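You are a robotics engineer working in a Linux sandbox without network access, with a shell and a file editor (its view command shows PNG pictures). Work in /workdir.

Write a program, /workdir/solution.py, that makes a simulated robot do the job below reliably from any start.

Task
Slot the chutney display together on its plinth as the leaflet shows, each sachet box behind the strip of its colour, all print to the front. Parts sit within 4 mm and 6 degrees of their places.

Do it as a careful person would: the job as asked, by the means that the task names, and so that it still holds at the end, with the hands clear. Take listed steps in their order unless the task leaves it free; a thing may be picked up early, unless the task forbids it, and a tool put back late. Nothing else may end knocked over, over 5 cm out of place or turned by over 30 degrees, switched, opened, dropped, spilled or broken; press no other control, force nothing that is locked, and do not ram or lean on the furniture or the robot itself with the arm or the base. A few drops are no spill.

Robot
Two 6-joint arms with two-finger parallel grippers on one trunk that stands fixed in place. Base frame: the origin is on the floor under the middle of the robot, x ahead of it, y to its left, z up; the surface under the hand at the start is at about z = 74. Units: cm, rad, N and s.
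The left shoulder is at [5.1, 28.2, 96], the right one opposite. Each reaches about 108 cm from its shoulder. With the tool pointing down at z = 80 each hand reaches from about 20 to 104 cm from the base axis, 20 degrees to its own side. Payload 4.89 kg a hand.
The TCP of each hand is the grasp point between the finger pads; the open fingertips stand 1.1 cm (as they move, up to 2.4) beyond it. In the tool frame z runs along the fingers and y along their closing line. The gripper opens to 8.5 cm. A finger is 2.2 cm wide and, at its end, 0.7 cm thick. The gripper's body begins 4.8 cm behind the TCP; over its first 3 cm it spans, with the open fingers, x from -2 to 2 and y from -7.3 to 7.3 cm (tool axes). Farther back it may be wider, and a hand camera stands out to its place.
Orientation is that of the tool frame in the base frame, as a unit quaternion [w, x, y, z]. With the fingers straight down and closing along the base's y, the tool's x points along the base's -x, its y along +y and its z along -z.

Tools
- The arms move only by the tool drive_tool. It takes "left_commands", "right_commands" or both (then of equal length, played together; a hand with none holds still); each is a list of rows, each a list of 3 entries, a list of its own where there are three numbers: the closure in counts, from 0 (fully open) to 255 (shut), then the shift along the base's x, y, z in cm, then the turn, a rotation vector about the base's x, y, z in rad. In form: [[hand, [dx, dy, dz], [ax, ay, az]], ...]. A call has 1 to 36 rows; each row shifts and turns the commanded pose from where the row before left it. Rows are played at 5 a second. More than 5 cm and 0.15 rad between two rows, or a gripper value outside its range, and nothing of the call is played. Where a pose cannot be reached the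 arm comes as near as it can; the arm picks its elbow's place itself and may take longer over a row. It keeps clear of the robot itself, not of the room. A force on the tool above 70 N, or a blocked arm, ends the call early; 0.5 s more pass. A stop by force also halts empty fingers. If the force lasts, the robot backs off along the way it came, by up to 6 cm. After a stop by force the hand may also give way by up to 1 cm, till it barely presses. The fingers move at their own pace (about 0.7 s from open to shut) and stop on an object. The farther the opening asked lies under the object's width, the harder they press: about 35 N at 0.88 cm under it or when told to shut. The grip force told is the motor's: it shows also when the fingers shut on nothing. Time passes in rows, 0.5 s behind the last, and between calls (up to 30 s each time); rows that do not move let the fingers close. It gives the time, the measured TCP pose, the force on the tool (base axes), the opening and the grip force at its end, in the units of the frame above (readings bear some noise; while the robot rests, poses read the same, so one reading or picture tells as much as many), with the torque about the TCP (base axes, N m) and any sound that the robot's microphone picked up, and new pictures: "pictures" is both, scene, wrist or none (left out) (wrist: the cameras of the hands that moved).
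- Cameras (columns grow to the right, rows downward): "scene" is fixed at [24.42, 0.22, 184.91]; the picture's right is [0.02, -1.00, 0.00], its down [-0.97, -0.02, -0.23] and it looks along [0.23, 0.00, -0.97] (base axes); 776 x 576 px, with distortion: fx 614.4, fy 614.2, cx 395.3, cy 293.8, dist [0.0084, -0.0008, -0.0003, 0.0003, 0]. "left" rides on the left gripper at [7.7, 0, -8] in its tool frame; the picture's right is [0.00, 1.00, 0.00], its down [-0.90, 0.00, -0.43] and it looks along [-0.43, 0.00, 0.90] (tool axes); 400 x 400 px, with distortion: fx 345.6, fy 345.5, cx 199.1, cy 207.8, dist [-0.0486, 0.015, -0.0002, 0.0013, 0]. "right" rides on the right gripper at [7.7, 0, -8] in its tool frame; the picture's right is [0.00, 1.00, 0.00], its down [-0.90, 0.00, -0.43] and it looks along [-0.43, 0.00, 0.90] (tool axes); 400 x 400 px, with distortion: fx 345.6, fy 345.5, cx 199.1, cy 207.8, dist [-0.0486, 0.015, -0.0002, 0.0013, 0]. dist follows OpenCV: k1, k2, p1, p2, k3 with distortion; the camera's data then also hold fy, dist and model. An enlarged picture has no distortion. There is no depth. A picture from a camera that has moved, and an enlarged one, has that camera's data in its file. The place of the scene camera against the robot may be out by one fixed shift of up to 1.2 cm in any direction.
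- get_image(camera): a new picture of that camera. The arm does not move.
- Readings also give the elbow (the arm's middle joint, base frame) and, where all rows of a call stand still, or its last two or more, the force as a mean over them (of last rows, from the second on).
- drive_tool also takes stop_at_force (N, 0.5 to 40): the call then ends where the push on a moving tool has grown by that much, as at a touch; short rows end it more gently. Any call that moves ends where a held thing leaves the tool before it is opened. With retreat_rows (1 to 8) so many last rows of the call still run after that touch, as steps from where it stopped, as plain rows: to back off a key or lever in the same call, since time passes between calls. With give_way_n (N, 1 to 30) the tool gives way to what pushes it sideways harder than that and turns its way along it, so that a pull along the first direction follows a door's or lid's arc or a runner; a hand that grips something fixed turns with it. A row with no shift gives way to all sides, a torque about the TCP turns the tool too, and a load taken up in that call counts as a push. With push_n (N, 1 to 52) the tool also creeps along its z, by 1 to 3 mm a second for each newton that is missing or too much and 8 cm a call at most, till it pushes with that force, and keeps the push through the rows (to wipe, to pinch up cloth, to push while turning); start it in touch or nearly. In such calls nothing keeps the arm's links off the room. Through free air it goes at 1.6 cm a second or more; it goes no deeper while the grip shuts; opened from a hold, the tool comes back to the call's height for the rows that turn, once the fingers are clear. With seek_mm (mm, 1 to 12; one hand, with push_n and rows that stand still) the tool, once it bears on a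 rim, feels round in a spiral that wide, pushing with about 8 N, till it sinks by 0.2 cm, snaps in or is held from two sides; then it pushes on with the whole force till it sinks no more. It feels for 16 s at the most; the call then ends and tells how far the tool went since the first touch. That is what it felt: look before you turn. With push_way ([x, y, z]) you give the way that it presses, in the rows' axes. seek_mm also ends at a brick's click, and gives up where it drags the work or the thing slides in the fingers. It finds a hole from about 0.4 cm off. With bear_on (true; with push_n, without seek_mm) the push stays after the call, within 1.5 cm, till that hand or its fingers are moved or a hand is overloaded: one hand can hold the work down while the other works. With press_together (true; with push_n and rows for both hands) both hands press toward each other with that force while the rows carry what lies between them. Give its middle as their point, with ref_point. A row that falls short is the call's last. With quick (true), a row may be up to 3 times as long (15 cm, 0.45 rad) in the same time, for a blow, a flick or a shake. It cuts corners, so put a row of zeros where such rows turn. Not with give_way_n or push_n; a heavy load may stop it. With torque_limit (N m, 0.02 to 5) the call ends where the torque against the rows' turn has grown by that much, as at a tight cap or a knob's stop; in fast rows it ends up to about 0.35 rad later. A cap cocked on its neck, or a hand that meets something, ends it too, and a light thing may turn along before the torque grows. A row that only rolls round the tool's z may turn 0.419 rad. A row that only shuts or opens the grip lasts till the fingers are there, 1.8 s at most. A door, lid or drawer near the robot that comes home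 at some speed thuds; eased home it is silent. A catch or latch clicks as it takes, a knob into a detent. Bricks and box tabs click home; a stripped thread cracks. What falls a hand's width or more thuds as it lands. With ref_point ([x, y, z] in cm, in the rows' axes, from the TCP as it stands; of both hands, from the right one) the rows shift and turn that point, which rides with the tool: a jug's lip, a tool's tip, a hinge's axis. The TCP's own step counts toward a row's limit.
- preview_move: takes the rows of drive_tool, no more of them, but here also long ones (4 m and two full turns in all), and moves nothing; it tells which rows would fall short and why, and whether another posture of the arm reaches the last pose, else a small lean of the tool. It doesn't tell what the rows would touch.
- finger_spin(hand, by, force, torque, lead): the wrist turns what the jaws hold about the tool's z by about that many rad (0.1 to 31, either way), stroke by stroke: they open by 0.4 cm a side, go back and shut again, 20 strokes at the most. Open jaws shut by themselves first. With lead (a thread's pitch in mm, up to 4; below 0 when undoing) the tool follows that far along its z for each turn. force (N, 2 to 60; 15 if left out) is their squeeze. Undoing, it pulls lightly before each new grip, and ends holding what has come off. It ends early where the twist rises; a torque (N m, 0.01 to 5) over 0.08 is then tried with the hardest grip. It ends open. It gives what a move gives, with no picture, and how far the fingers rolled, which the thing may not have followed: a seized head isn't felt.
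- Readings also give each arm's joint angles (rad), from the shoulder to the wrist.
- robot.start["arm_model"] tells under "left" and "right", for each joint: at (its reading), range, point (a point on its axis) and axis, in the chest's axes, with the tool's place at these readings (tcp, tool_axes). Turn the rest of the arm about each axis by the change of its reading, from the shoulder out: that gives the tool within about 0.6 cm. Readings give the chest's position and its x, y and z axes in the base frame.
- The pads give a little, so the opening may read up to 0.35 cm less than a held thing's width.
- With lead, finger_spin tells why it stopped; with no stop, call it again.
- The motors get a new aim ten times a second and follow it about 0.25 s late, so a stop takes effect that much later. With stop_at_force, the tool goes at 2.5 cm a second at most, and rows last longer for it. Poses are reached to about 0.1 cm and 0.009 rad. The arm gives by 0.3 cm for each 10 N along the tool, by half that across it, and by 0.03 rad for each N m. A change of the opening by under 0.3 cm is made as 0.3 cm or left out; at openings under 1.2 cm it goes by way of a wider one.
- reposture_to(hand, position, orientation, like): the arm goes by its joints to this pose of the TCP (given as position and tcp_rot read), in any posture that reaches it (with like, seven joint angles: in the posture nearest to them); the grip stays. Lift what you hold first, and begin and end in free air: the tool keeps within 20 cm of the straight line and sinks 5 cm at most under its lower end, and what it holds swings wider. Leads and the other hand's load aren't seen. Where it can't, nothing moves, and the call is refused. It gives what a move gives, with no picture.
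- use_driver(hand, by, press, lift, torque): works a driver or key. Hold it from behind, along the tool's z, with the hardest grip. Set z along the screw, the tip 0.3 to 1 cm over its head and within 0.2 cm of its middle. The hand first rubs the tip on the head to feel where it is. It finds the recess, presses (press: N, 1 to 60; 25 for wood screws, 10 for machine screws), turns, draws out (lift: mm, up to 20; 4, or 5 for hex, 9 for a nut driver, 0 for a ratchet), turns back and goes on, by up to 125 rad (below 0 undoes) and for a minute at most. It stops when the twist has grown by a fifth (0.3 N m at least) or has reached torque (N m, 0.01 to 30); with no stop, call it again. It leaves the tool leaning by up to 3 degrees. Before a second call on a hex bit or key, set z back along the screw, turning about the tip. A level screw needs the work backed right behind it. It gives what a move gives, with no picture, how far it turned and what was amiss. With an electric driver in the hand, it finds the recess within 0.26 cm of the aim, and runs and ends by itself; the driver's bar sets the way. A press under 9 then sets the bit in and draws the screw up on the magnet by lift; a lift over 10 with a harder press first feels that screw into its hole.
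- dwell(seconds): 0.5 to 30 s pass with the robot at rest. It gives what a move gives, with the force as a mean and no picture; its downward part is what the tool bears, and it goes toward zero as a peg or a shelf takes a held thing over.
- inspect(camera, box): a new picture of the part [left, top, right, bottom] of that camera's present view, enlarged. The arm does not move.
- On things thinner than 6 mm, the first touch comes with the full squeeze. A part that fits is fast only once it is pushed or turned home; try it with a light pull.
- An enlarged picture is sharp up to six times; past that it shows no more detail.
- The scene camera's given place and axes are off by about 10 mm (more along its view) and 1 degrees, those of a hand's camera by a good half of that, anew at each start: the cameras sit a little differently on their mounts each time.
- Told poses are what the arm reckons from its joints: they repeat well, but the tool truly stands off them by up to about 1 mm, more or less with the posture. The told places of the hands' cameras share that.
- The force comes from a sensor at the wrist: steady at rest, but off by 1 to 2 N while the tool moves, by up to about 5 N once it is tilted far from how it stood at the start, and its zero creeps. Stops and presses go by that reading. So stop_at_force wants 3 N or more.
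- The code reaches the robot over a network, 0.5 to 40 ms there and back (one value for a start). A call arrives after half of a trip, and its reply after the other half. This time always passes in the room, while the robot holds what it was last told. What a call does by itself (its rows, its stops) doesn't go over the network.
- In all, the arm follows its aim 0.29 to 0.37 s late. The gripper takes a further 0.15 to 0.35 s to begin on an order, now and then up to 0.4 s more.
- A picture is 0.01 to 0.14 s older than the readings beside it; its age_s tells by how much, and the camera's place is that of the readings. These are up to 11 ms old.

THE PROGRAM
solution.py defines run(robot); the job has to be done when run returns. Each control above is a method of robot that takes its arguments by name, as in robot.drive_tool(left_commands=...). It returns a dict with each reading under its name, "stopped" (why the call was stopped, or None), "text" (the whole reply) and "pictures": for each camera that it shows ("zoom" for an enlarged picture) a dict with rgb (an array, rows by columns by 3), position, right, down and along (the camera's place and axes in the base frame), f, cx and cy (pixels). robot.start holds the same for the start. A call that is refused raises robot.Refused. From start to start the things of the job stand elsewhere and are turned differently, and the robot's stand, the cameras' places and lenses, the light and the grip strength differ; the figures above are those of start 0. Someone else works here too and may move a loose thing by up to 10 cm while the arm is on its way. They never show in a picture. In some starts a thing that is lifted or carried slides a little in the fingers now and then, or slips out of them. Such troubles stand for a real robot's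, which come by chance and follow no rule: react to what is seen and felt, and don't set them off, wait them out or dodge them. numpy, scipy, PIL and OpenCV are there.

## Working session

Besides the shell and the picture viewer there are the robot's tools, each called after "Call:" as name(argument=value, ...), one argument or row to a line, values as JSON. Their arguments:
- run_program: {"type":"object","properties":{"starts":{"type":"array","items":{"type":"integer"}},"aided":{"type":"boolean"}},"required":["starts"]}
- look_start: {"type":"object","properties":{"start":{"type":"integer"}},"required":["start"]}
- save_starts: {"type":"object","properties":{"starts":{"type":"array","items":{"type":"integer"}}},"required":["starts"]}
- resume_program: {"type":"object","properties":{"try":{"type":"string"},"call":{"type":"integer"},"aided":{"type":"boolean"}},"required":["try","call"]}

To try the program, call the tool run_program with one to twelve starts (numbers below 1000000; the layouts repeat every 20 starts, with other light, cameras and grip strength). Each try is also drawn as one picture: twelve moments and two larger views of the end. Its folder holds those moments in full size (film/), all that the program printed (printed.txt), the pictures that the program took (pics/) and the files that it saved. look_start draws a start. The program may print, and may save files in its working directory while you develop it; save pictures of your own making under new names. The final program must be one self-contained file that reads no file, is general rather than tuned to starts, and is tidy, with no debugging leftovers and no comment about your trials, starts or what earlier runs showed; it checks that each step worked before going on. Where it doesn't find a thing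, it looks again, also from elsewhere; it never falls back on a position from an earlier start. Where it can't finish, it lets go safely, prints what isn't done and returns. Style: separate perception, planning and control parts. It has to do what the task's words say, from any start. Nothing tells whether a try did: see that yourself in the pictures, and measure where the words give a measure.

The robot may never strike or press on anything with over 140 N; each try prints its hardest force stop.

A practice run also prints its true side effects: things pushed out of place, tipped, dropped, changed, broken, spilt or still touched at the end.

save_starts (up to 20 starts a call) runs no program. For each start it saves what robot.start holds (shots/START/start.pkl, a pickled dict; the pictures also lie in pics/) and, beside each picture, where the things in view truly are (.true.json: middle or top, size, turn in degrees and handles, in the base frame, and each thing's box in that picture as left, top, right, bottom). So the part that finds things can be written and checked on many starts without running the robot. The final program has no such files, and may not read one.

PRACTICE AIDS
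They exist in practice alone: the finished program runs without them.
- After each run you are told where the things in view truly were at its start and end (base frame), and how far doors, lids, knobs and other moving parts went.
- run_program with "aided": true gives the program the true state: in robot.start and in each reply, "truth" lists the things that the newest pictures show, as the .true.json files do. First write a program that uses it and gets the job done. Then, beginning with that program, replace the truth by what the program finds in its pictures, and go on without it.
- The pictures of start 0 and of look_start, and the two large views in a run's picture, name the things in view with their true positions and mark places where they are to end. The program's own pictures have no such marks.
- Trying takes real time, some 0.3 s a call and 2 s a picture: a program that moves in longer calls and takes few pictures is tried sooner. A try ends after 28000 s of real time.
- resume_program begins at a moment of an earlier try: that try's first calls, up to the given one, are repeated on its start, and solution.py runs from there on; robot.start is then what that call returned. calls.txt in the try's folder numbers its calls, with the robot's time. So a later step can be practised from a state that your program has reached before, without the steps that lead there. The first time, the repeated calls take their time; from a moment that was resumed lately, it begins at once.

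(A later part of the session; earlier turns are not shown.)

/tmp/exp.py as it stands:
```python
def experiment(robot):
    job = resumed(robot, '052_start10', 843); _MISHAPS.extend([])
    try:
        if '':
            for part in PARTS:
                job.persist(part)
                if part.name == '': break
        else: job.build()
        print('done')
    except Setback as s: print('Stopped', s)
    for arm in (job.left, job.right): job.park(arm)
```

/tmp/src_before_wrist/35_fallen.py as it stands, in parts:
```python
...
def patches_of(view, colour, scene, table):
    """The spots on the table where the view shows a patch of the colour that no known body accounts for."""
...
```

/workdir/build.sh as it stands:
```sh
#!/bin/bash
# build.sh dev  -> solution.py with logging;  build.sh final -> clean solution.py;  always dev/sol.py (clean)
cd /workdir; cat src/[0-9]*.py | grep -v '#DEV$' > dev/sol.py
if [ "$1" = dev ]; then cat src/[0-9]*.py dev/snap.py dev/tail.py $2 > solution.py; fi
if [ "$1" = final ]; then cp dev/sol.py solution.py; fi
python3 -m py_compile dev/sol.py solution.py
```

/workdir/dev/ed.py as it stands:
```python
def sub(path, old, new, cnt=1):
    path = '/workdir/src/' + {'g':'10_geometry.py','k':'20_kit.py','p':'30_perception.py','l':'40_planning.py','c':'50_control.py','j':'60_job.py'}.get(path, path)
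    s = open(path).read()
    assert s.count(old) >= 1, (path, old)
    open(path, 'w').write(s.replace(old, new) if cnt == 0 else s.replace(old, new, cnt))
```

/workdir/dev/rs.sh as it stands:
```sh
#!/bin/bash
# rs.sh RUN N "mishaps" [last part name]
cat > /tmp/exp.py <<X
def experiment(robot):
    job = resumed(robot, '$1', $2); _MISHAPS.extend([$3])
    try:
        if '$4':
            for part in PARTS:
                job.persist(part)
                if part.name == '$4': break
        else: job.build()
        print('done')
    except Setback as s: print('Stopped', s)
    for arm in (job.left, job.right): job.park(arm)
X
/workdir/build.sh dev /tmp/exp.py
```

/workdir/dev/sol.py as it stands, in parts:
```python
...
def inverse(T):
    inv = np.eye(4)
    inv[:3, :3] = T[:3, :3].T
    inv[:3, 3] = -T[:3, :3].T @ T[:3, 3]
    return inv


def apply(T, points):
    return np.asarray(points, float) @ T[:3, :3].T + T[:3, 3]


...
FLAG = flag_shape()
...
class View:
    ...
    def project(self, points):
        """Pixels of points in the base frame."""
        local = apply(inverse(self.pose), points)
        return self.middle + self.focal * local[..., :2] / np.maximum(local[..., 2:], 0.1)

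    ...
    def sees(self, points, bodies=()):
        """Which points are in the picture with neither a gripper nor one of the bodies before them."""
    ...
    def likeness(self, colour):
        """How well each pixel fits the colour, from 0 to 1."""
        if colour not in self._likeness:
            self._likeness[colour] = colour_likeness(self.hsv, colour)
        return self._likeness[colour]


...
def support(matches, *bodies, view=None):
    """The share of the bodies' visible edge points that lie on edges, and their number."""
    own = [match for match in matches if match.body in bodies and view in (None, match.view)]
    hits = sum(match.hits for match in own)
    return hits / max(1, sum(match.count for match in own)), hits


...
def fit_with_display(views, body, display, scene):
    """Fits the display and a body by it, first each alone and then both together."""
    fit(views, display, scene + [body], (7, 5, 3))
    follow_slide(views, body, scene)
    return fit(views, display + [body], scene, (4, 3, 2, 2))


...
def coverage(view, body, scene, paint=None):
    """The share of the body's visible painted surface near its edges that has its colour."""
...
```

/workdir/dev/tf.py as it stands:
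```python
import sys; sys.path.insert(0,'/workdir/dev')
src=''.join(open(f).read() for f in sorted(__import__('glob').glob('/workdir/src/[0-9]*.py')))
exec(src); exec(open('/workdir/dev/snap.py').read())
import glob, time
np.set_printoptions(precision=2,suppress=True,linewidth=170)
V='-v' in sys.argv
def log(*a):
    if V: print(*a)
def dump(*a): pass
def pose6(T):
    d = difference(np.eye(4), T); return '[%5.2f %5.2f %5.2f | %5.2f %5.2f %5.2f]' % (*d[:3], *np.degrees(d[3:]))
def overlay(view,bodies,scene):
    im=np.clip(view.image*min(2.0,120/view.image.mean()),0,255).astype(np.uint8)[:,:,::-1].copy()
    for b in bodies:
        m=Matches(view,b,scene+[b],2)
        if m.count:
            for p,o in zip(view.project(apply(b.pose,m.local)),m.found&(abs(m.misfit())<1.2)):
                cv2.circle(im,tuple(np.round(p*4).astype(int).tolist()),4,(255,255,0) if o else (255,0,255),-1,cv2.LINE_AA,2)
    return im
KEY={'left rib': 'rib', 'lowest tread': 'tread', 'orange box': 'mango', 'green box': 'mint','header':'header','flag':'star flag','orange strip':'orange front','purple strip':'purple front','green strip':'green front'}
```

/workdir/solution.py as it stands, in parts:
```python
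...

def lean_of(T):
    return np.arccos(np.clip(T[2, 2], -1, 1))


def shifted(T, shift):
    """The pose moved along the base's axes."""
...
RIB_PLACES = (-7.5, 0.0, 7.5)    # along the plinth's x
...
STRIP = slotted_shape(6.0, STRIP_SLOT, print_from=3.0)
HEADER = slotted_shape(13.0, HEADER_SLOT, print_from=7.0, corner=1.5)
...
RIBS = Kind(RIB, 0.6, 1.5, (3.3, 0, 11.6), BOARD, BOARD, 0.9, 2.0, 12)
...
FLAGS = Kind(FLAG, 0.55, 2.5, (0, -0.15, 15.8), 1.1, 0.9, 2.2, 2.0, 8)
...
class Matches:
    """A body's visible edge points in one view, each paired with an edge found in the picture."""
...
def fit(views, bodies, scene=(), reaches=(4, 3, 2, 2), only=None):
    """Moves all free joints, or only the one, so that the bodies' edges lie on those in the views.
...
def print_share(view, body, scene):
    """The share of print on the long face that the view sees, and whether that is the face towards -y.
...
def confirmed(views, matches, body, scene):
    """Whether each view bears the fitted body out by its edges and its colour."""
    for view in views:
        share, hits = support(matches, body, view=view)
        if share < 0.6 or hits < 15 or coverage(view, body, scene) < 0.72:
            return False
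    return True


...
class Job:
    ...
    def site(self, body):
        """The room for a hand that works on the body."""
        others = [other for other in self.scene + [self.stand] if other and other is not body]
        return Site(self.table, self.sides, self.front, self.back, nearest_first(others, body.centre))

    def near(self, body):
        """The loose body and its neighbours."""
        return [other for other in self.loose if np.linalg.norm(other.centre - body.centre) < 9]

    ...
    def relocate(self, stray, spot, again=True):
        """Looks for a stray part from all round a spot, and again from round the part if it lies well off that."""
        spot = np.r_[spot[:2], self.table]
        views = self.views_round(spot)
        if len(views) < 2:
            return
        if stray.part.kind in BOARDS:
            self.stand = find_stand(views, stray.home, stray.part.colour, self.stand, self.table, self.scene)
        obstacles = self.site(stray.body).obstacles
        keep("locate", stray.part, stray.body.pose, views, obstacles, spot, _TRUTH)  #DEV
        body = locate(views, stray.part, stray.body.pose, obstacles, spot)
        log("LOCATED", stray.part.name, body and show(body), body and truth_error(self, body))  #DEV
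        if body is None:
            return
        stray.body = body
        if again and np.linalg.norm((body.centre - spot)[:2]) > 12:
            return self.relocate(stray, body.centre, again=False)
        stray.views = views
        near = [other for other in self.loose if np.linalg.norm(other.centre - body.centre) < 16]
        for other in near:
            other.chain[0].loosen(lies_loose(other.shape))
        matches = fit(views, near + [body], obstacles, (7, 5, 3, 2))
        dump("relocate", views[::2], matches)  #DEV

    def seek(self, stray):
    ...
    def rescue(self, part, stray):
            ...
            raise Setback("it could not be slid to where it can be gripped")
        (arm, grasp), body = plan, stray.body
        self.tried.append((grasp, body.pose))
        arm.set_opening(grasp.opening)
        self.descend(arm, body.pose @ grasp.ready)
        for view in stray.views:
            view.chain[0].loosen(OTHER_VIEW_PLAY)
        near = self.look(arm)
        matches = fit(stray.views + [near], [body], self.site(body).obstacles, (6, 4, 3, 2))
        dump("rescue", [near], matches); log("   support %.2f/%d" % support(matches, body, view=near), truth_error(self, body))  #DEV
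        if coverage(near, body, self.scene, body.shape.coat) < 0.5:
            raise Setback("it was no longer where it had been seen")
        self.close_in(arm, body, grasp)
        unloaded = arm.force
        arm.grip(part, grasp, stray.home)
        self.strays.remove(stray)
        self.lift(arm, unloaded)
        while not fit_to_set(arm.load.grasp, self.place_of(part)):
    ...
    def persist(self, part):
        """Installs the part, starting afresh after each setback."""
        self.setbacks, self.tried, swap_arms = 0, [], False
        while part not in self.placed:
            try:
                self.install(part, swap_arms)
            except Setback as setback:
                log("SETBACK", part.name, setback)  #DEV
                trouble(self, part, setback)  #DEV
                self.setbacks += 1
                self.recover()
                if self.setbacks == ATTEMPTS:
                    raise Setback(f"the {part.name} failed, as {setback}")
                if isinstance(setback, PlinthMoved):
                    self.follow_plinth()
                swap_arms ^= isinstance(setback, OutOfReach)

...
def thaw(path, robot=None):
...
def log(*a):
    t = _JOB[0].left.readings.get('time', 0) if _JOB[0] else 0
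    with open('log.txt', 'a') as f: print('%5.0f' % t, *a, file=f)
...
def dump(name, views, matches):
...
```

Call:
run_program(
  starts=[2,7],
  aided=true,
)

```text
start 2: the program ran to its end; ended at 1194 s after 711 calls; force stops 0; side effects: none; picture: runs/057_start2/film.png
truly, at the start (base frame, cm): display plinth middle [60.4, -5.7, 75.2], turned -96.0 degrees; stepped rib middle [69.8, 29.0, 84.0], turned -85.0 degrees; stepped rib middle [74.7, 29.5, 84.0], turned -85.0 degrees; stepped rib middle [79.7, 29.9, 84.0], turned -85.0 degrees; display tread middle [41.3, -34.5, 75.6], turned -94.0 degrees; orange front strip middle [54.8, 27.5, 77.6], turned -85.0 degrees; mango sachet box middle [66.1, -29.8, 76.8], turned -85.0 degrees; display tread middle [49.6, -35.1, 75.6], turned -94.0 degrees; green front strip middle [59.8, 28.0, 77.6], turned -85.0 degrees; mint sachet box middle [41.2, -10.4, 76.8], turned 79.0 degrees; display tread middle [57.9, -35.7, 75.6], turned -94.0 degrees; purple front strip middle [49.8, 27.1, 77.6], turned -85.0 degrees; date sachet box middle [72.5, -32.0, 76.8], turned -90.0 degrees; red header board middle [64.8, 28.5, 81.1], turned -85.0 degrees; star flag middle [65.6, -42.7, 85.2], turned -115.0 degrees; tread rest middle [49.6, -35.1, 74.7], turned -94.0 degrees
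truly, at the end (base frame, cm): display plinth middle [60.4, -5.7, 75.2], turned -96.0 degrees; stepped rib middle [61.2, 1.7, 83.9], turned -6.0 degrees; stepped rib middle [60.4, -5.7, 83.9], turned -6.0 degrees; stepped rib middle [59.6, -13.2, 83.9], turned -6.0 degrees; display tread middle [54.1, -5.1, 80.6], turned -96.0 degrees; orange front strip middle [51.4, -4.9, 79.8], turned -96.0 degrees; mango sachet box middle [54.1, -5.1, 83.7], turned -96.0 degrees; display tread middle [60.1, -5.7, 85.1], turned -96.0 degrees; green front strip middle [57.4, -5.5, 84.3], turned -96.0 degrees; mint sachet box middle [60.1, -5.7, 88.2], turned -96.0 degrees; display tread middle [66.0, -6.3, 89.6], turned -96.0 degrees; purple front strip middle [63.4, -6.1, 88.8], turned -96.0 degrees; date sachet box middle [66.0, -6.3, 92.7], turned -96.0 degrees; red header board middle [69.3, -6.7, 95.9], turned -96.0 degrees; star flag middle [52.9, -16.8, 85.2], turned -96.0 degrees; coriander sauce bottle middle [51.2, -59.2, 84.2], turned -55.0 degrees
1009 header the other hand did not get hold of it
The display is built.

start 7: the program ran to its end; ended at 1282 s after 737 calls; force stops 0; side effects: none; picture: runs/057_start7/film.png
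truly, at the start (base frame, cm): display plinth middle [60.2, 13.5, 75.2], turned -96.0 degrees; stepped rib middle [60.8, 43.2, 84.0], turned -94.0 degrees; stepped rib middle [65.7, 42.8, 84.0], turned -94.0 degrees; stepped rib middle [70.7, 42.5, 84.0], turned -94.0 degrees; display tread middle [41.7, -21.7, 75.6], turned -76.0 degrees; orange front strip middle [45.8, 44.2, 77.6], turned -94.0 degrees; mango sachet box middle [67.4, -17.7, 76.8], turned -89.0 degrees; display tread middle [49.8, -19.7, 75.6], turned -76.0 degrees; green front strip middle [50.8, 43.9, 77.6], turned -94.0 degrees; mint sachet box middle [41.8, 9.6, 76.8], turned 80.0 degrees; display tread middle [57.8, -17.6, 75.6], turned -76.0 degrees; purple front strip middle [40.8, 44.5, 77.6], turned -94.0 degrees; date sachet box middle [72.5, -17.0, 76.8], turned -90.0 degrees; red header board middle [55.8, 43.5, 81.1], turned -94.0 degrees; star flag middle [69.8, -32.0, 85.2], turned -93.0 degrees; flag foot middle [70.4, -32.0, 75.5], turned -93.0 degrees
truly, at the end (base frame, cm): display plinth middle [60.2, 13.5, 75.2], turned -96.0 degrees; stepped rib middle [61.0, 21.0, 83.9], turned -6.0 degrees; stepped rib middle [60.2, 13.5, 83.9], turned -6.0 degrees; stepped rib middle [59.4, 6.0, 83.9], turned -6.0 degrees; display tread middle [53.9, 14.1, 80.6], turned -96.0 degrees; orange front strip middle [51.3, 14.5, 79.8], turned -96.0 degrees; mango sachet box middle [53.9, 14.2, 83.7], turned -96.0 degrees; display tread middle [59.9, 13.6, 85.1], turned -96.0 degrees; green front strip middle [57.2, 13.8, 84.3], turned -96.0 degrees; mint sachet box middle [59.8, 13.4, 88.2], turned -96.0 degrees; display tread middle [65.8, 12.9, 89.6], turned -96.0 degrees; purple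 front strip middle [63.2, 13.2, 88.8], turned -96.0 degrees; date sachet box middle [65.7, 12.8, 92.7], turned -96.0 degrees; red header board middle [69.2, 12.5, 95.9], turned -96.0 degrees; star flag middle [52.7, 2.2, 85.2], turned -96.0 degrees; coriander sauce bottle middle [51.2, -44.2, 84.2], turned -55.0 degrees
The display is built.
```

```bash
cd /workdir && for s in 2 7; do echo == $s; grep "handover\|  slide\|SETB\|stopped\|NOTE" runs/057_start$s/log.txt | grep -v dump | sed 's/  */ /g; s/ERR.*//; s/stopped: stopped in//; s/the force on the tool changed by as muc//' | cut -c1-125; done
```

```text
== 2
 154 handover [-0.9 0. 9.45] [ 46. -8.29 106.05] [90. 45. -0.] [ 90. -45. -0.]
 172 slide [ 0.14 0.02 0.02 | 0.06 -0.04 0.24] seen [ 0.06 0.06 0.04 | 0.12 -0.11 0.25] 0.97/88 
 193 handover [ 3.3 0. 11.6] [ 46. -8.29 106.05] [ 90. -45. -0.] [90. 45. -0.]
 202 slide [ 0.05 0.02 0.02 | -0.04 -0.10 0.26] seen [-0.08 -0.04 0.03 | 0.00 0.30 0.31] 0.93/146 
 361 handover [-7. 0. 0.25] [ 46. -3.36 106.01] [ -0. -45. -0.] [90. 45. -0.]
 373 slide [ 0.21 0.04 0.02 | 0.02 -2.39 0.04] seen [ 0.04 -0.03 0.04 | 0.29 -0.22 -0.00] 0.87/45 
 394 handover [-2.2 0. -0.4] [ 46. -3.36 106.01] [90. 45. -0.] [ -0. -45. -0.]
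 402 slide [ 0.05 -0.02 0.04 | 0.22 -0.35 0.02] seen [-0.22 -0.00 -0.24 | -0.05 0.04 0.02] 0.94/77 
 511 handover [-7.5 0. 3. ] [ 46. -0.02 106.38] [90. 45. -0.] [ 90. -45. -0.]
 528 slide [ 0.54 -0.01 0.44 | -2.06 1.09 0.00] seen [ 0.09 -0.19 0.17 | -2.10 -0.84 -0.05] 0.89/40 
 548 handover [0. 0. 4.55] [ 46. -0.02 106.38] [-90. -45. -0.] [90. 45. -0.]
 557 slide [-0.31 -0.01 0.56 | 0.21 0.64 0.49] seen [ 0.07 -0.13 -0.07 | -0.95 -0.40 0.49] 0.78/76 
 796 handover [-4.5 0. 2.8] [ 46. 0.78 104.23] [-90. -45. -0.] [90. 45. -0.]
 813 slide [ 0.14 0.02 0.35 | 0.10 -0.22 0.31] seen [ 0.21 0.07 0.10 | 1.08 -0.24 -0.22] 0.82/32 
 834 handover [0. 0. 3.9] [ 46. 0.78 104.23] [90. 45. -0.] [-90. -45. -0.]
 842 slide [ 0.14 -0.00 -0.11 | 0.09 0.22 0.75] seen [-0.09 -0.04 -0.13 | -0.05 -0.84 0.43] 1.00/70 
 956 handover [-7.5 0. 6.5] [ 46. -3.08 106.36] [90. 45. -0.] [ 90. -45. -0.]
 974 slide [ 0.75 0.03 0.33 | -0.10 0.08 0.14] seen [ 0.30 -0.01 0.28 | -0.35 1.87 -0.00] 0.80/84 
 995 handover [0. 0. 9.7] [ 46. -3.08 106.36] [-90. -45. -0.] [90. 45. -0.]
 1003 slide [ 0.14 0.03 0.06 | 0.27 2.15 0.56] seen [-0.03 -0.50 -0.02 | -2.11 0.03 0.22] 0.46/48 
 1009 SETBACK header the other hand did not get hold of it
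 1149 NOTE not borne out
 1156 right  row 5 (right hand):  [53.12, -17.01, 94.45] [1.5, 0.2, 1.3] 1.09
 1161 right  row 2 (right hand): it sank and bears again, or is held fro [53.22, -16.95, 92.59] [1.8, 0.5, 1.2] 1.09
 1171 NOTE not borne out
 1171 NOTE not borne out
 1174 NOTE not borne out
== 7
 152 handover [-0.9 0. 9.45] [ 46. -8.29 105.96] [90. 45. -0.] [ 90. -45. -0.]
 169 slide [ 0.04 -0.07 0.08 | 0.04 0.16 0.04] seen [ 0.08 0.05 0.03 | 0.19 -0.20 0.19] 0.94/80 
 191 handover [ 3.3 0. 11.6] [ 46. -8.29 105.96] [ 90. -45. -0.] [90. 45. -0.]
 199 slide [ 0.04 -0.03 -0.04 | 0.43 -0.37 0.20] seen [-0.01 -0.13 -0.00 | -0.31 0.08 0.39] 0.97/122 
 370 handover [-7. 0. 0.25] [ 46. -3.36 105.96] [ -0. -45. -0.] [90. 45. -0.]
 382 slide [ 0.01 0.01 -0.02 | 0.73 -0.71 0.41] seen [ 0.05 0.07 0.08 | -0.74 -0.49 0.18] 0.96/27 
 403 handover [-2.2 0. -0.4] [ 46. -3.36 105.96] [90. 45. -0.] [ -0. -45. -0.]
 412 slide [ 0.15 0.03 -0.09 | 0.10 0.25 -0.10] seen [-0.04 -0.02 -0.25 | 0.02 0.82 -0.16] 0.85/87 
 482 right  row 7 (right hand): the held thing left the tool; the comma [58.98, -9.35, 89.85] [-0.1, 0.1, 0.0] 4.17
 482 SETBACK top tread it slipped out of the fingers
 596 handover [-7.5 0. 3. ] [ 46. -0.02 106.37] [90. 45. -0.] [ 90. -45. -0.]
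 614 slide [-0.34 -0.07 -0.14 | -0.47 -1.47 -0.17] seen [ 0.11 -0.00 -0.41 | -0.10 -0.27 -0.12] 0.88/66 
 635 handover [0. 0. 4.55] [ 46. -0.02 106.37] [-90. -45. -0.] [90. 45. -0.]
 644 slide [-0.16 -0.03 0.02 | 0.10 -0.59 0.36] seen [-0.05 0.00 0.04 | 0.16 -0.18 0.06] 0.99/100 
 889 handover [-4.5 0. 2.8] [ 46. -0.78 104.23] [90. 45. -0.] [ 90. -45. -0.]
 900 slide [-0.06 -0.03 -0.24 | 0.13 -0.05 0.14] seen [ 0.19 0.02 0.07 | 0.39 0.15 -0.01] 0.92/36 
 922 handover [0. 0. 3.9] [ 46. -0.78 104.23] [-90. -45. -0.] [90. 45. -0.]
 931 slide [-0.01 -0.04 0.01 | -0.13 0.30 0.70] seen [-0.52 -0.01 -0.49 | -0.09 -0.69 -0.03] 0.88/66 
 1054 handover [-7.5 0. 6.5] [ 46. -3.08 106.3 ] [90. 45. -0.] [ 90. -45. -0.]
 1072 slide [ 0.11 -0.06 -0.10 | -0.39 -0.38 -0.17] seen [ 0.27 -0.11 0.24 | -0.29 1.39 -0.55] 0.85/56 
 1094 handover [0. 0. 9.7] [ 46. -3.08 106.3 ] [-90. -45. -0.] [90. 45. -0.]
 1103 slide [-0.11 0.01 -0.24 | 0.13 -2.99 0.11] seen [-0.04 0.04 -0.00 | 0.22 0.78 0.03] 0.71/58 
 1201 right  row 6 (right hand):  [52.91, 2.22, 94.43] [-0.1, -0.2, 0.8] 1.08
 1207 right  row 2 (right hand): it sank and bears again, or is held fro [52.76, 2.1, 92.53] [-0.2, 0.6, 1.1] 1.08
```

```bash
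cd /workdir && grep -c . runs/057_start2/log.txt; awk '$1>=1145 && $1<=1182' runs/057_start2/log.txt | grep -v "preview\|checkpoint" | sed "s/['\"]//g; s/  */ /g; s/slip.*//; s/plinth.*//" | cut -c1-130 | head -42; for d in runs/042* runs/056* runs/057*; do echo -n "$(grep -c 'NOTE not' $d/log.txt) "; done
```

```text
489
 1149 dump 85 measure
 1149 support [0.82/67, 0.99/100, 0.89/135, 0.82/86] 
 1149 display 0.89 cover 0.63 ERR rel [-0.06 -0.03 0.07] yaw 0.0 tilt 0 
 1149 NOTE not borne out
 1151 dump 86 measure
 1151 support [0.83/65, 0.98/99, 0.89/151, 0.83/87] 
 1151 display 0.90 cover 0.78 ERR rel [-0. -0.03 0.08] yaw 0.0 tilt 0 
 1151 line up flag [ 0.33 -0.05 0.03 | 0.03 -0.70 0.04] ribs 
 1156 right stopped: stopped in row 5 (right hand): the force on the tool changed by as muc [53.12, -17.01, 94.45] [1.5, 0.2, 1.3]
 1156 lowered flag 1.95 [1.5, 0.2, 1.3] [-0.08, 0.23, 0.01]
 1161 right stopped: stopped in row 2 (right hand): it sank and bears again, or is held fro [53.22, -16.95, 92.59] [1.8, 0.5, 1.2]
 1161 feel [ 0.1 0.06 -1.86]
 1161 dump 87 measure
 1161 support [0.75/47, 0.97/100, 0.93/162, 0.78/76] 
 1161 display 0.90 cover 0.75 ERR rel [0.05 0.03 0.08] yaw 0.0 tilt 1 
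 1161 seated? [ 0.21 -0.02 0.13 | -0.47 -0.90 0.01]
 1165 stood up [-0.04 -0.12 0.13 | -0.70 0.39 0.01] [ 2.1 -0.2 3.1] [-0.22, 0.15, 0.0]
 1171 hypotheses [0.71 0.91]
 1171 dump 88 measure
 1171 support [0.81/51, 0.93/88, 0.92/161, 0.72/79] 
 1171 display 0.91 cover 0.68 ERR rel [-0.01 0.03 -0.03] yaw -0.1 tilt 1 
 1171 NOTE not borne out
 1171 hypotheses [0.73 0.89]
 1171 dump 89 measure
 1171 support [0.79/50, 0.96/92, 0.89/156, 0.71/78] 
 1171 display 0.89 cover 0.68 ERR rel [-0.04 0.02 -0.01] yaw -0.1 tilt 1 
 1171 NOTE not borne out
 1174 hypotheses [0.77 0.81 0.81 0.61 0.81 0.29]
 1174 dump 90 measure
 1174 support [0.62/40, 0.96/91, 0.86/147, 0.73/80] 
 1174 display 0.89 cover 0.64 ERR rel [-0.05 0.02 -0.02] yaw -0.0 tilt 1 
 1174 NOTE not borne out
 1174 free False [ 0.00 0.00 0.00 | 0.00 0.00 0.00]
 1181 hypotheses [0.78 0.78 0.78 0.8 0.78 0.26]
 1181 dump 91 measure
 1181 support [0.69/55, 0.87/82, 0.88/151, 0.84/119] 
 1181 display 0.88 cover 0.74 ERR rel [-0.05 0.01 -0.04] yaw -0.1 tilt 1 
 1181 PLACED flag True [ 0.02 -0.01 0.00 | 0.75 -1.29 -0.05]
0 0 0 1 0 0 1 1 0 1 0 0 4 0 
```

```bash
cd /workdir && cat > /tmp/a.py <<'E'
exec(open('/workdir/dev/tf.py').read())
import collections
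ims=[];res=[]
for f in sorted(glob.glob('/workdir/runs/05[67]_*/m0[5-9]*.pkl')+glob.glob('/workdir/runs/05[67]_*/m1*.pkl')+glob.glob('/workdir/runs/042_*/m0[6-9]*.pkl')):
    t=thaw(f)
    if len(t)==5 and t[1].shape is FLAG:
        views,body,display,scene,_=t
        m=fit_with_display(views,body,display,scene); v=views[0]
        c=coverage(v,body,scene); res.append((round(c,2),round(coverage(v,body,scene,FLAG.coat),2),round(support(m,body,view=v)[0],2),f[14:-4]))
        if f.endswith(('057_start2/m085.pkl','057_start2/m088.pkl','057_start2/m090.pkl')):
            p=v.project(apply(body.pose,[(0,-.55,18)]))[0].astype(int)
            im=np.clip(v.image*min(2.0,120/v.image.mean()),0,255).astype(np.uint8)[:,:,::-1]; lk=np.dstack([(v.likeness('yellow')*255).astype(np.uint8)]*3)
            a,b=[cv2.resize(np.pad(x,((50,50),(50,50),(0,0)))[p[1]:p[1]+100,p[0]:p[0]+100],None,fx=3,fy=3,interpolation=cv2.INTER_NEAREST) for x in (im,lk)]
            s=FLAG; facing=((apply(inverse(body.pose),v.eye)-s.rims)*s.normals).sum(2)>0
            P=apply(body.pose,s.rims[facing&s.paint(*s.rims.T).T]); P=P[v.sees(P,set(scene)|{body})]
            for q in (v.project(P)-p+50.5)*3: cv2.circle(b,tuple(q.astype(int).tolist()),1,(0,0,255),-1)
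            ims.append(np.vstack([a,b]))
cv2.imwrite('/tmp/a.png',np.hstack(ims)); res.sort(); print(len(res),res[:12],res[len(res)//2])
E
python3 /tmp/a.py
```

```text
81 [(0.63, 0.63, 0.82, '057_start2/m085'), (0.64, 0.64, 0.62, '057_start2/m090'), (0.67, 0.67, 0.88, '056_start11/m090'), (0.68, 0.68, 0.79, '057_start2/m089'), (0.68, 0.68, 0.81, '057_start2/m088'), (0.69, 0.69, 0.8, '056_start1/m088'), (0.71, 0.71, 0.91, '056_start17/m082'), (0.72, 0.72, 0.84, '042_start31/m081'), (0.74, 0.74, 0.49, '042_start33/m078'), (0.74, 0.74, 0.69, '057_start2/m091'), (0.74, 0.74, 0.88, '042_start34/m074'), (0.74, 0.74, 0.9, '042_start32/m074')] (0.83, 0.83, 0.98, '042_start34/m078')
```

View /tmp/a.png

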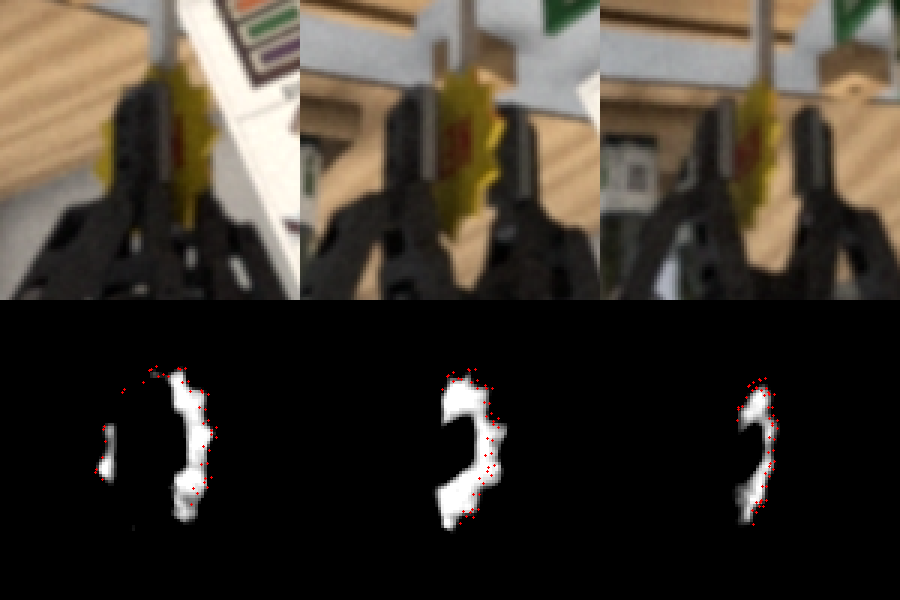

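```bash
cd /workdir && python3 - <<'E'
import sys; sys.path.insert(0,'/workdir/dev')
from ed import sub
sub('p','''    """Whether each view bears the fitted body out by its edges and its colour."""
    for view in views:
        share, hits = support(matches, body, view=view)
        if share < 0.6 or hits < 15 or coverage(view, body, scene) < 0.72:
''','''    """Whether each view bears the fitted body out by its edges and its colour, which blurs on a star's points."""
    for view in views:
        share, hits = support(matches, body, view=view)
        if share < 0.6 or hits < 15 or coverage(view, body, scene) < (0.52 if body.shape is FLAG else 0.72):
''')
E
dev/rs.sh 056_start16 130 "" "right rib"; sed -i 's/job = resumed(robot, .056_start16., 130);/job = resumed(robot, "056_start16", 130);/' solution.py; tail -12 solution.py | head -4
```

```text
    return job
def experiment(robot):
    job = resumed(robot, "056_start16", 130); _MISHAPS.extend([])
    try:
```

Call:
resume_program(
  try="056_start16",
  call=130,
  aided=true,
)

```text
start 16: the program ran to its end; ended at 436 s after 137 calls; force stops 0; side effects: none; picture: runs/058_start16/film.png
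truly, at the start (base frame, cm): display plinth middle [60.3, -5.8, 75.2], turned -93.0 degrees; stepped rib middle [60.9, 24.1, 84.0], turned -84.0 degrees; stepped rib middle [65.9, 24.7, 84.0], turned -84.0 degrees; stepped rib middle [70.9, 25.2, 84.0], turned -84.0 degrees; display tread middle [40.0, -33.1, 75.6], turned -88.0 degrees; orange front strip middle [46.0, 22.5, 77.6], turned -84.0 degrees; mango sachet box middle [65.6, -30.3, 76.8], turned -94.0 degrees; display tread middle [48.3, -32.8, 75.6], turned -88.0 degrees; green front strip middle [51.0, 23.0, 77.6], turned -84.0 degrees; mint sachet box middle [42.2, -7.9, 76.8], turned -61.0 degrees; display tread middle [56.6, -32.4, 75.6], turned -88.0 degrees; purple front strip middle [41.0, 21.9, 77.6], turned -84.0 degrees; date sachet box middle [72.5, -32.0, 76.8], turned -90.0 degrees; red header board middle [56.0, 23.6, 81.1], turned -84.0 degrees; star flag middle [64.5, -46.4, 85.2], turned -104.0 degrees; flag foot middle [65.1, -46.6, 75.5], turned -104.0 degrees
truly, at the end (base frame, cm): display plinth middle [60.3, -5.8, 75.2], turned -93.0 degrees; stepped rib middle [60.7, 1.7, 83.9], turned -3.0 degrees; stepped rib middle [59.9, -13.3, 83.9], turned -3.0 degrees; stepped rib middle [60.2, -5.8, 83.9], turned -3.0 degrees; display tread middle [40.0, -33.1, 75.6], turned -88.0 degrees; orange front strip middle [46.0, 22.5, 77.6], turned -84.0 degrees; mango sachet box middle [65.6, -30.3, 76.8], turned -94.0 degrees; display tread middle [48.3, -32.8, 75.6], turned -88.0 degrees; green front strip middle [51.0, 23.0, 77.6], turned -84.0 degrees; mint sachet box middle [42.2, -7.9, 76.8], turned -61.0 degrees; display tread middle [56.6, -32.4, 75.6], turned -88.0 degrees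; purple front strip middle [41.0, 21.9, 77.6], turned -84.0 degrees; date sachet box middle [72.5, -32.0, 76.8], turned -90.0 degrees; red header board middle [55.5, 23.5, 81.1], turned -84.0 degrees; star flag middle [64.5, -46.4, 85.2], turned -104.0 degrees; coriander sauce bottle middle [51.2, -59.2, 84.2], turned -55.0 degrees
214 middle rib it lies where it cannot be gripped
242 middle rib it lies where it cannot be gripped
done
```

```bash
cd /workdir && python3 - <<'E'
import sys; sys.path.insert(0,'/workdir/dev')
from ed import sub
sub('j','''        if part.kind in (RIBS, FLAGS):
            return self.plinth.pose @ part.place
''','''        if part.kind in (RIBS, FLAGS) or len(self.placed) < len(RIB_PLACES):
            return self.plinth.pose @ part.place
''')
E
cat > /tmp/a.py <<'E'
exec(open('/workdir/dev/tf.py').read())
import collections
out=collections.defaultdict(list)
for f in sorted(glob.glob('/workdir/runs/05[67]_*/m*.pkl')+glob.glob('/workdir/runs/042_*/m*.pkl')):
    t=thaw(f)
    if len(t)==5 and t[1].shape in (STRIP,HEADER):
        views,body,display,scene,_=t
        m=fit_with_display(views,body,display,scene)
        if confirmed(views[:1],m,body,scene):
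            s=print_share(views[0],body,scene)
            out[body.colour].append((round(s[0],2),bool(s[1]),f[14:-4]) if s else (9,None,''))
for k,v in out.items(): print(k,len(v),sorted(v)[:2],sum(x[1] is False for x in v),sum(x[1] is None for x in v))
E
python3 /tmp/a.py; ./build.sh final; awk 'length>120{print FNR": "$0}' solution.py; python3 -m pyflakes solution.py 2>&1 | head; python3 - <<'E'
import re,ast
s=open('/workdir/solution.py').read(); t=ast.parse(s)
names=set()
for n in ast.walk(t):
    if isinstance(n,(ast.FunctionDef,ast.ClassDef)): names.add(n.name)
    if isinstance(n,ast.Name) and isinstance(n.ctx,ast.Store): names.add(n.id)
    if isinstance(n,ast.Attribute) and isinstance(n.ctx,ast.Store): names.add(n.attr)
print([n for n in sorted(names) if len(re.findall(r'\b%s\b'%n,s))<2])
for f in ast.walk(t):
    if isinstance(f,ast.FunctionDef):
        st={n.id for n in ast.walk(f) if isinstance(n,ast.Name) and isinstance(n.ctx,ast.Store)}|{a.arg for a in f.args.args}
        ld={n.id for n in ast.walk(f) if isinstance(n,ast.Name) and isinstance(n.ctx,ast.Load)}
        if st-ld-{'_','self'}: print(f.name,st-ld-{'_','self'})
print(len(s.split('\n')))
E
```

```text
orange 39 [(0.27, True, '042_start31/m041'), (0.27, True, '056_start1/m044')] 0 3
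green 40 [(0.27, True, '056_start1/m051'), (0.29, True, '042_start31/m049')] 0 0
purple 41 [(0.3, True, '057_start2/m054'), (0.31, True, '042_start31/m054')] 0 0
red 38 [(0.2, True, '042_start31/m074'), (0.2, True, '056_start8/m088')] 0 0
1076:     """The body laid flat on the face that is nearly at the bottom, and on the nearest of these levels if one is near."""
2152:             spots = [spot for spot in patches_of(view, stray.part.colour, self.scene, self.table) if spot[0] < self.back]
python3.13: No module named pyflakes
['lean_of', 'run']
relocate {'matches'}
rescue {'matches'}
2677
```

```bash
cd /workdir && python3 - <<'E'
import sys; sys.path.insert(0,'/workdir/dev')
from ed import sub
sub('g','''def lean_of(T):
    return np.arccos(np.clip(T[2, 2], -1, 1))


''','')
sub('35_fallen.py','"""The body laid flat on the face that is nearly at the bottom, and on the nearest of these levels if one is near."""','"""The body laid flat on the face that is nearly at the bottom, and on one of these levels if it is near that."""')
sub('j','''            spots = [spot for spot in patches_of(view, stray.part.colour, self.scene, self.table) if spot[0] < self.back]
            yield from sorted(spots, key=lambda spot: np.linalg.norm(spot - stray.body.centre))
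''','''            spots = patches_of(view, stray.part.colour, self.scene, self.table)
            spots.sort(key=lambda spot: np.linalg.norm(spot - stray.body.centre))
            yield from (spot for spot in spots if spot[0] < self.back)
''')
sub('j','''        matches = fit(views, near + [body], obstacles, (7, 5, 3, 2))
        dump("relocate", views[::2], matches)  #DEV
''','''        fit(views, near + [body], obstacles, (7, 5, 3, 2))
        dump("relocate", views[::2], [Matches(v, b, obstacles, 2) for v in views[::2] for b in near + [body]])  #DEV
''')
sub('j','''        matches = fit(stray.views + [near], [body], self.site(body).obstacles, (6, 4, 3, 2))
        dump("rescue", [near], matches);''','''        fit(stray.views + [near], [body], self.site(body).obstacles, (6, 4, 3, 2))
        matches = [Matches(near, body, self.scene, 2)]; dump("rescue", [near], matches);''')
sub('j','''            except Setback as setback:
                log("SETBACK"''','''            except (Setback, ValueError) as setback:  # the latter where a fit has no solution
                log("SETBACK"''')
E
grep -n "lean_of" src/* dev/*.py | grep -v "^dev/sol" | head -3; ./build.sh final; awk 'length>120' solution.py; grep -n -i "dev\|debug\|trial\|earlier run\|start [0-9]\|open(\|log(" solution.py | grep -v "np.log" | head; grep -n "#" solution.py | grep -v "====" | cut -c1-130 | sed -n '1,200p' | awk -F'#' '{print $2}' | tr '\n' '|' | cut -c1-3800
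```

```text
dev/tf1.py:15:        print(f[18:-4].ljust(26),'%.1fs'%dt,'err',b.centre-t['centre'],'tilt %.1f/%d'%(np.degrees(lean_of(b.pose)),t['tilt']),'turned %.0f'%np.degrees(np.linalg.norm(difference(last,b.pose)[3:])),ex)
dev/tf2.py:24:    print(f[23:-4].ljust(22),se,'lean %.0f'%np.degrees(lean_of(b.pose)),'%.1fs'%(time.time()-t0),how,g and ('tips %s w %.1f o %.1f %s %s ang %s over %.1f'%(g.tips.round(1),g.width,g.opening,'final' if g.final else '','scoop' if len(g.way)>1 else '',np.degrees(tool_angles(b.pose@g.way[0])).round(),site.overstep(b.pose@g.way[0],g.opening))))
dev/tf5.py:16:    e=np.linalg.norm(np.array(t['centre'])-b.centre); de=abs(np.degrees(lean_of(b.pose))-t['tilt'])
 Geometry| what is this near to a point does not hide it| by each point, one on either face| The kit| A part's frame has its origin in the middle of its foot, x along its length and z up.| Print faces -y. So in the plinth's frame x runs to the onlooker's right and y to the back.| thickness of ribs, treads, strips and header| of the grooves, notches and holes that take them| along the plinth's x| along a rib| of the bar codes on a box's ends| between the slots of the stand in which the boards come| the carton gives in the grip| height of its foot over the table where it is stored| how much of it a holder or its own shadow hides there| where the fingertips go; a negative x is mirrored to the side away from the camera| between the pads| how far under that width the fingers are sent| and how far over it to let go| how high over its place it may first touch the display| the force at which setting it down is stopped| they come upright in the stand| in the plinth's frame| Perception| Ranges of hue (degrees) and saturation, once the table top is balanced to grey.| A crease is left out where the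 outline lies within a search's reach of it, in pixels.| ---- Parts that have fallen ----| of the room that is searched, in cells of 1 cm| Planning| between the camera's line of sight and the fingers| a part is lined up this far over where it first touches the display| of a part in the fingers| of x, y, z and heading| ---- Grasps ----| of a grip along the part| turns of the hand about the line in which its fingers close| and about the part's length| Where a part that lies on its face can be gripped across: points between the pads, closing direction, width.| by which the open fingers come to the part as it lies| once the part is held| of the part between the pads| of the fingers on their way| how far the part stands up between them| how much worse it is than the plainest grasp| whether the part can be set into its place so| opening, step aside, lean about the part's length| ---- Sliding a part that cannot be gripped ----| of the tool| whether the fingers drag it by its top rather than push on its edge| as it then lies| Control| cm a row| of the wrist's sensor, in N for each rad that the tool is tilted| rides with the tool| where it was gripped| where it stood in its holder| The tilt is carried on from the command, so that the drive's rounding of it does not add up.| The job| the greatest x to which an arm may come till the kit has been seen| and from then on| over the table: an empty hand travels at least this high| heading, slant, distance| from its place: leaning lightly on the walls of its hole| How far things may be from where they are expected: three shifts and three turns.| where it was last known to be| where it stood in its holder| those that show it there; none while it is lost| with the present part| ---- What stands where ----| ---- Getting about ----| ---- Finding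 things ----| ---- Picking up ----| ---- Carrying and putting back ----| ---- Setting down ----| ---- The whole ----| the latter where a fit has no solution|
```

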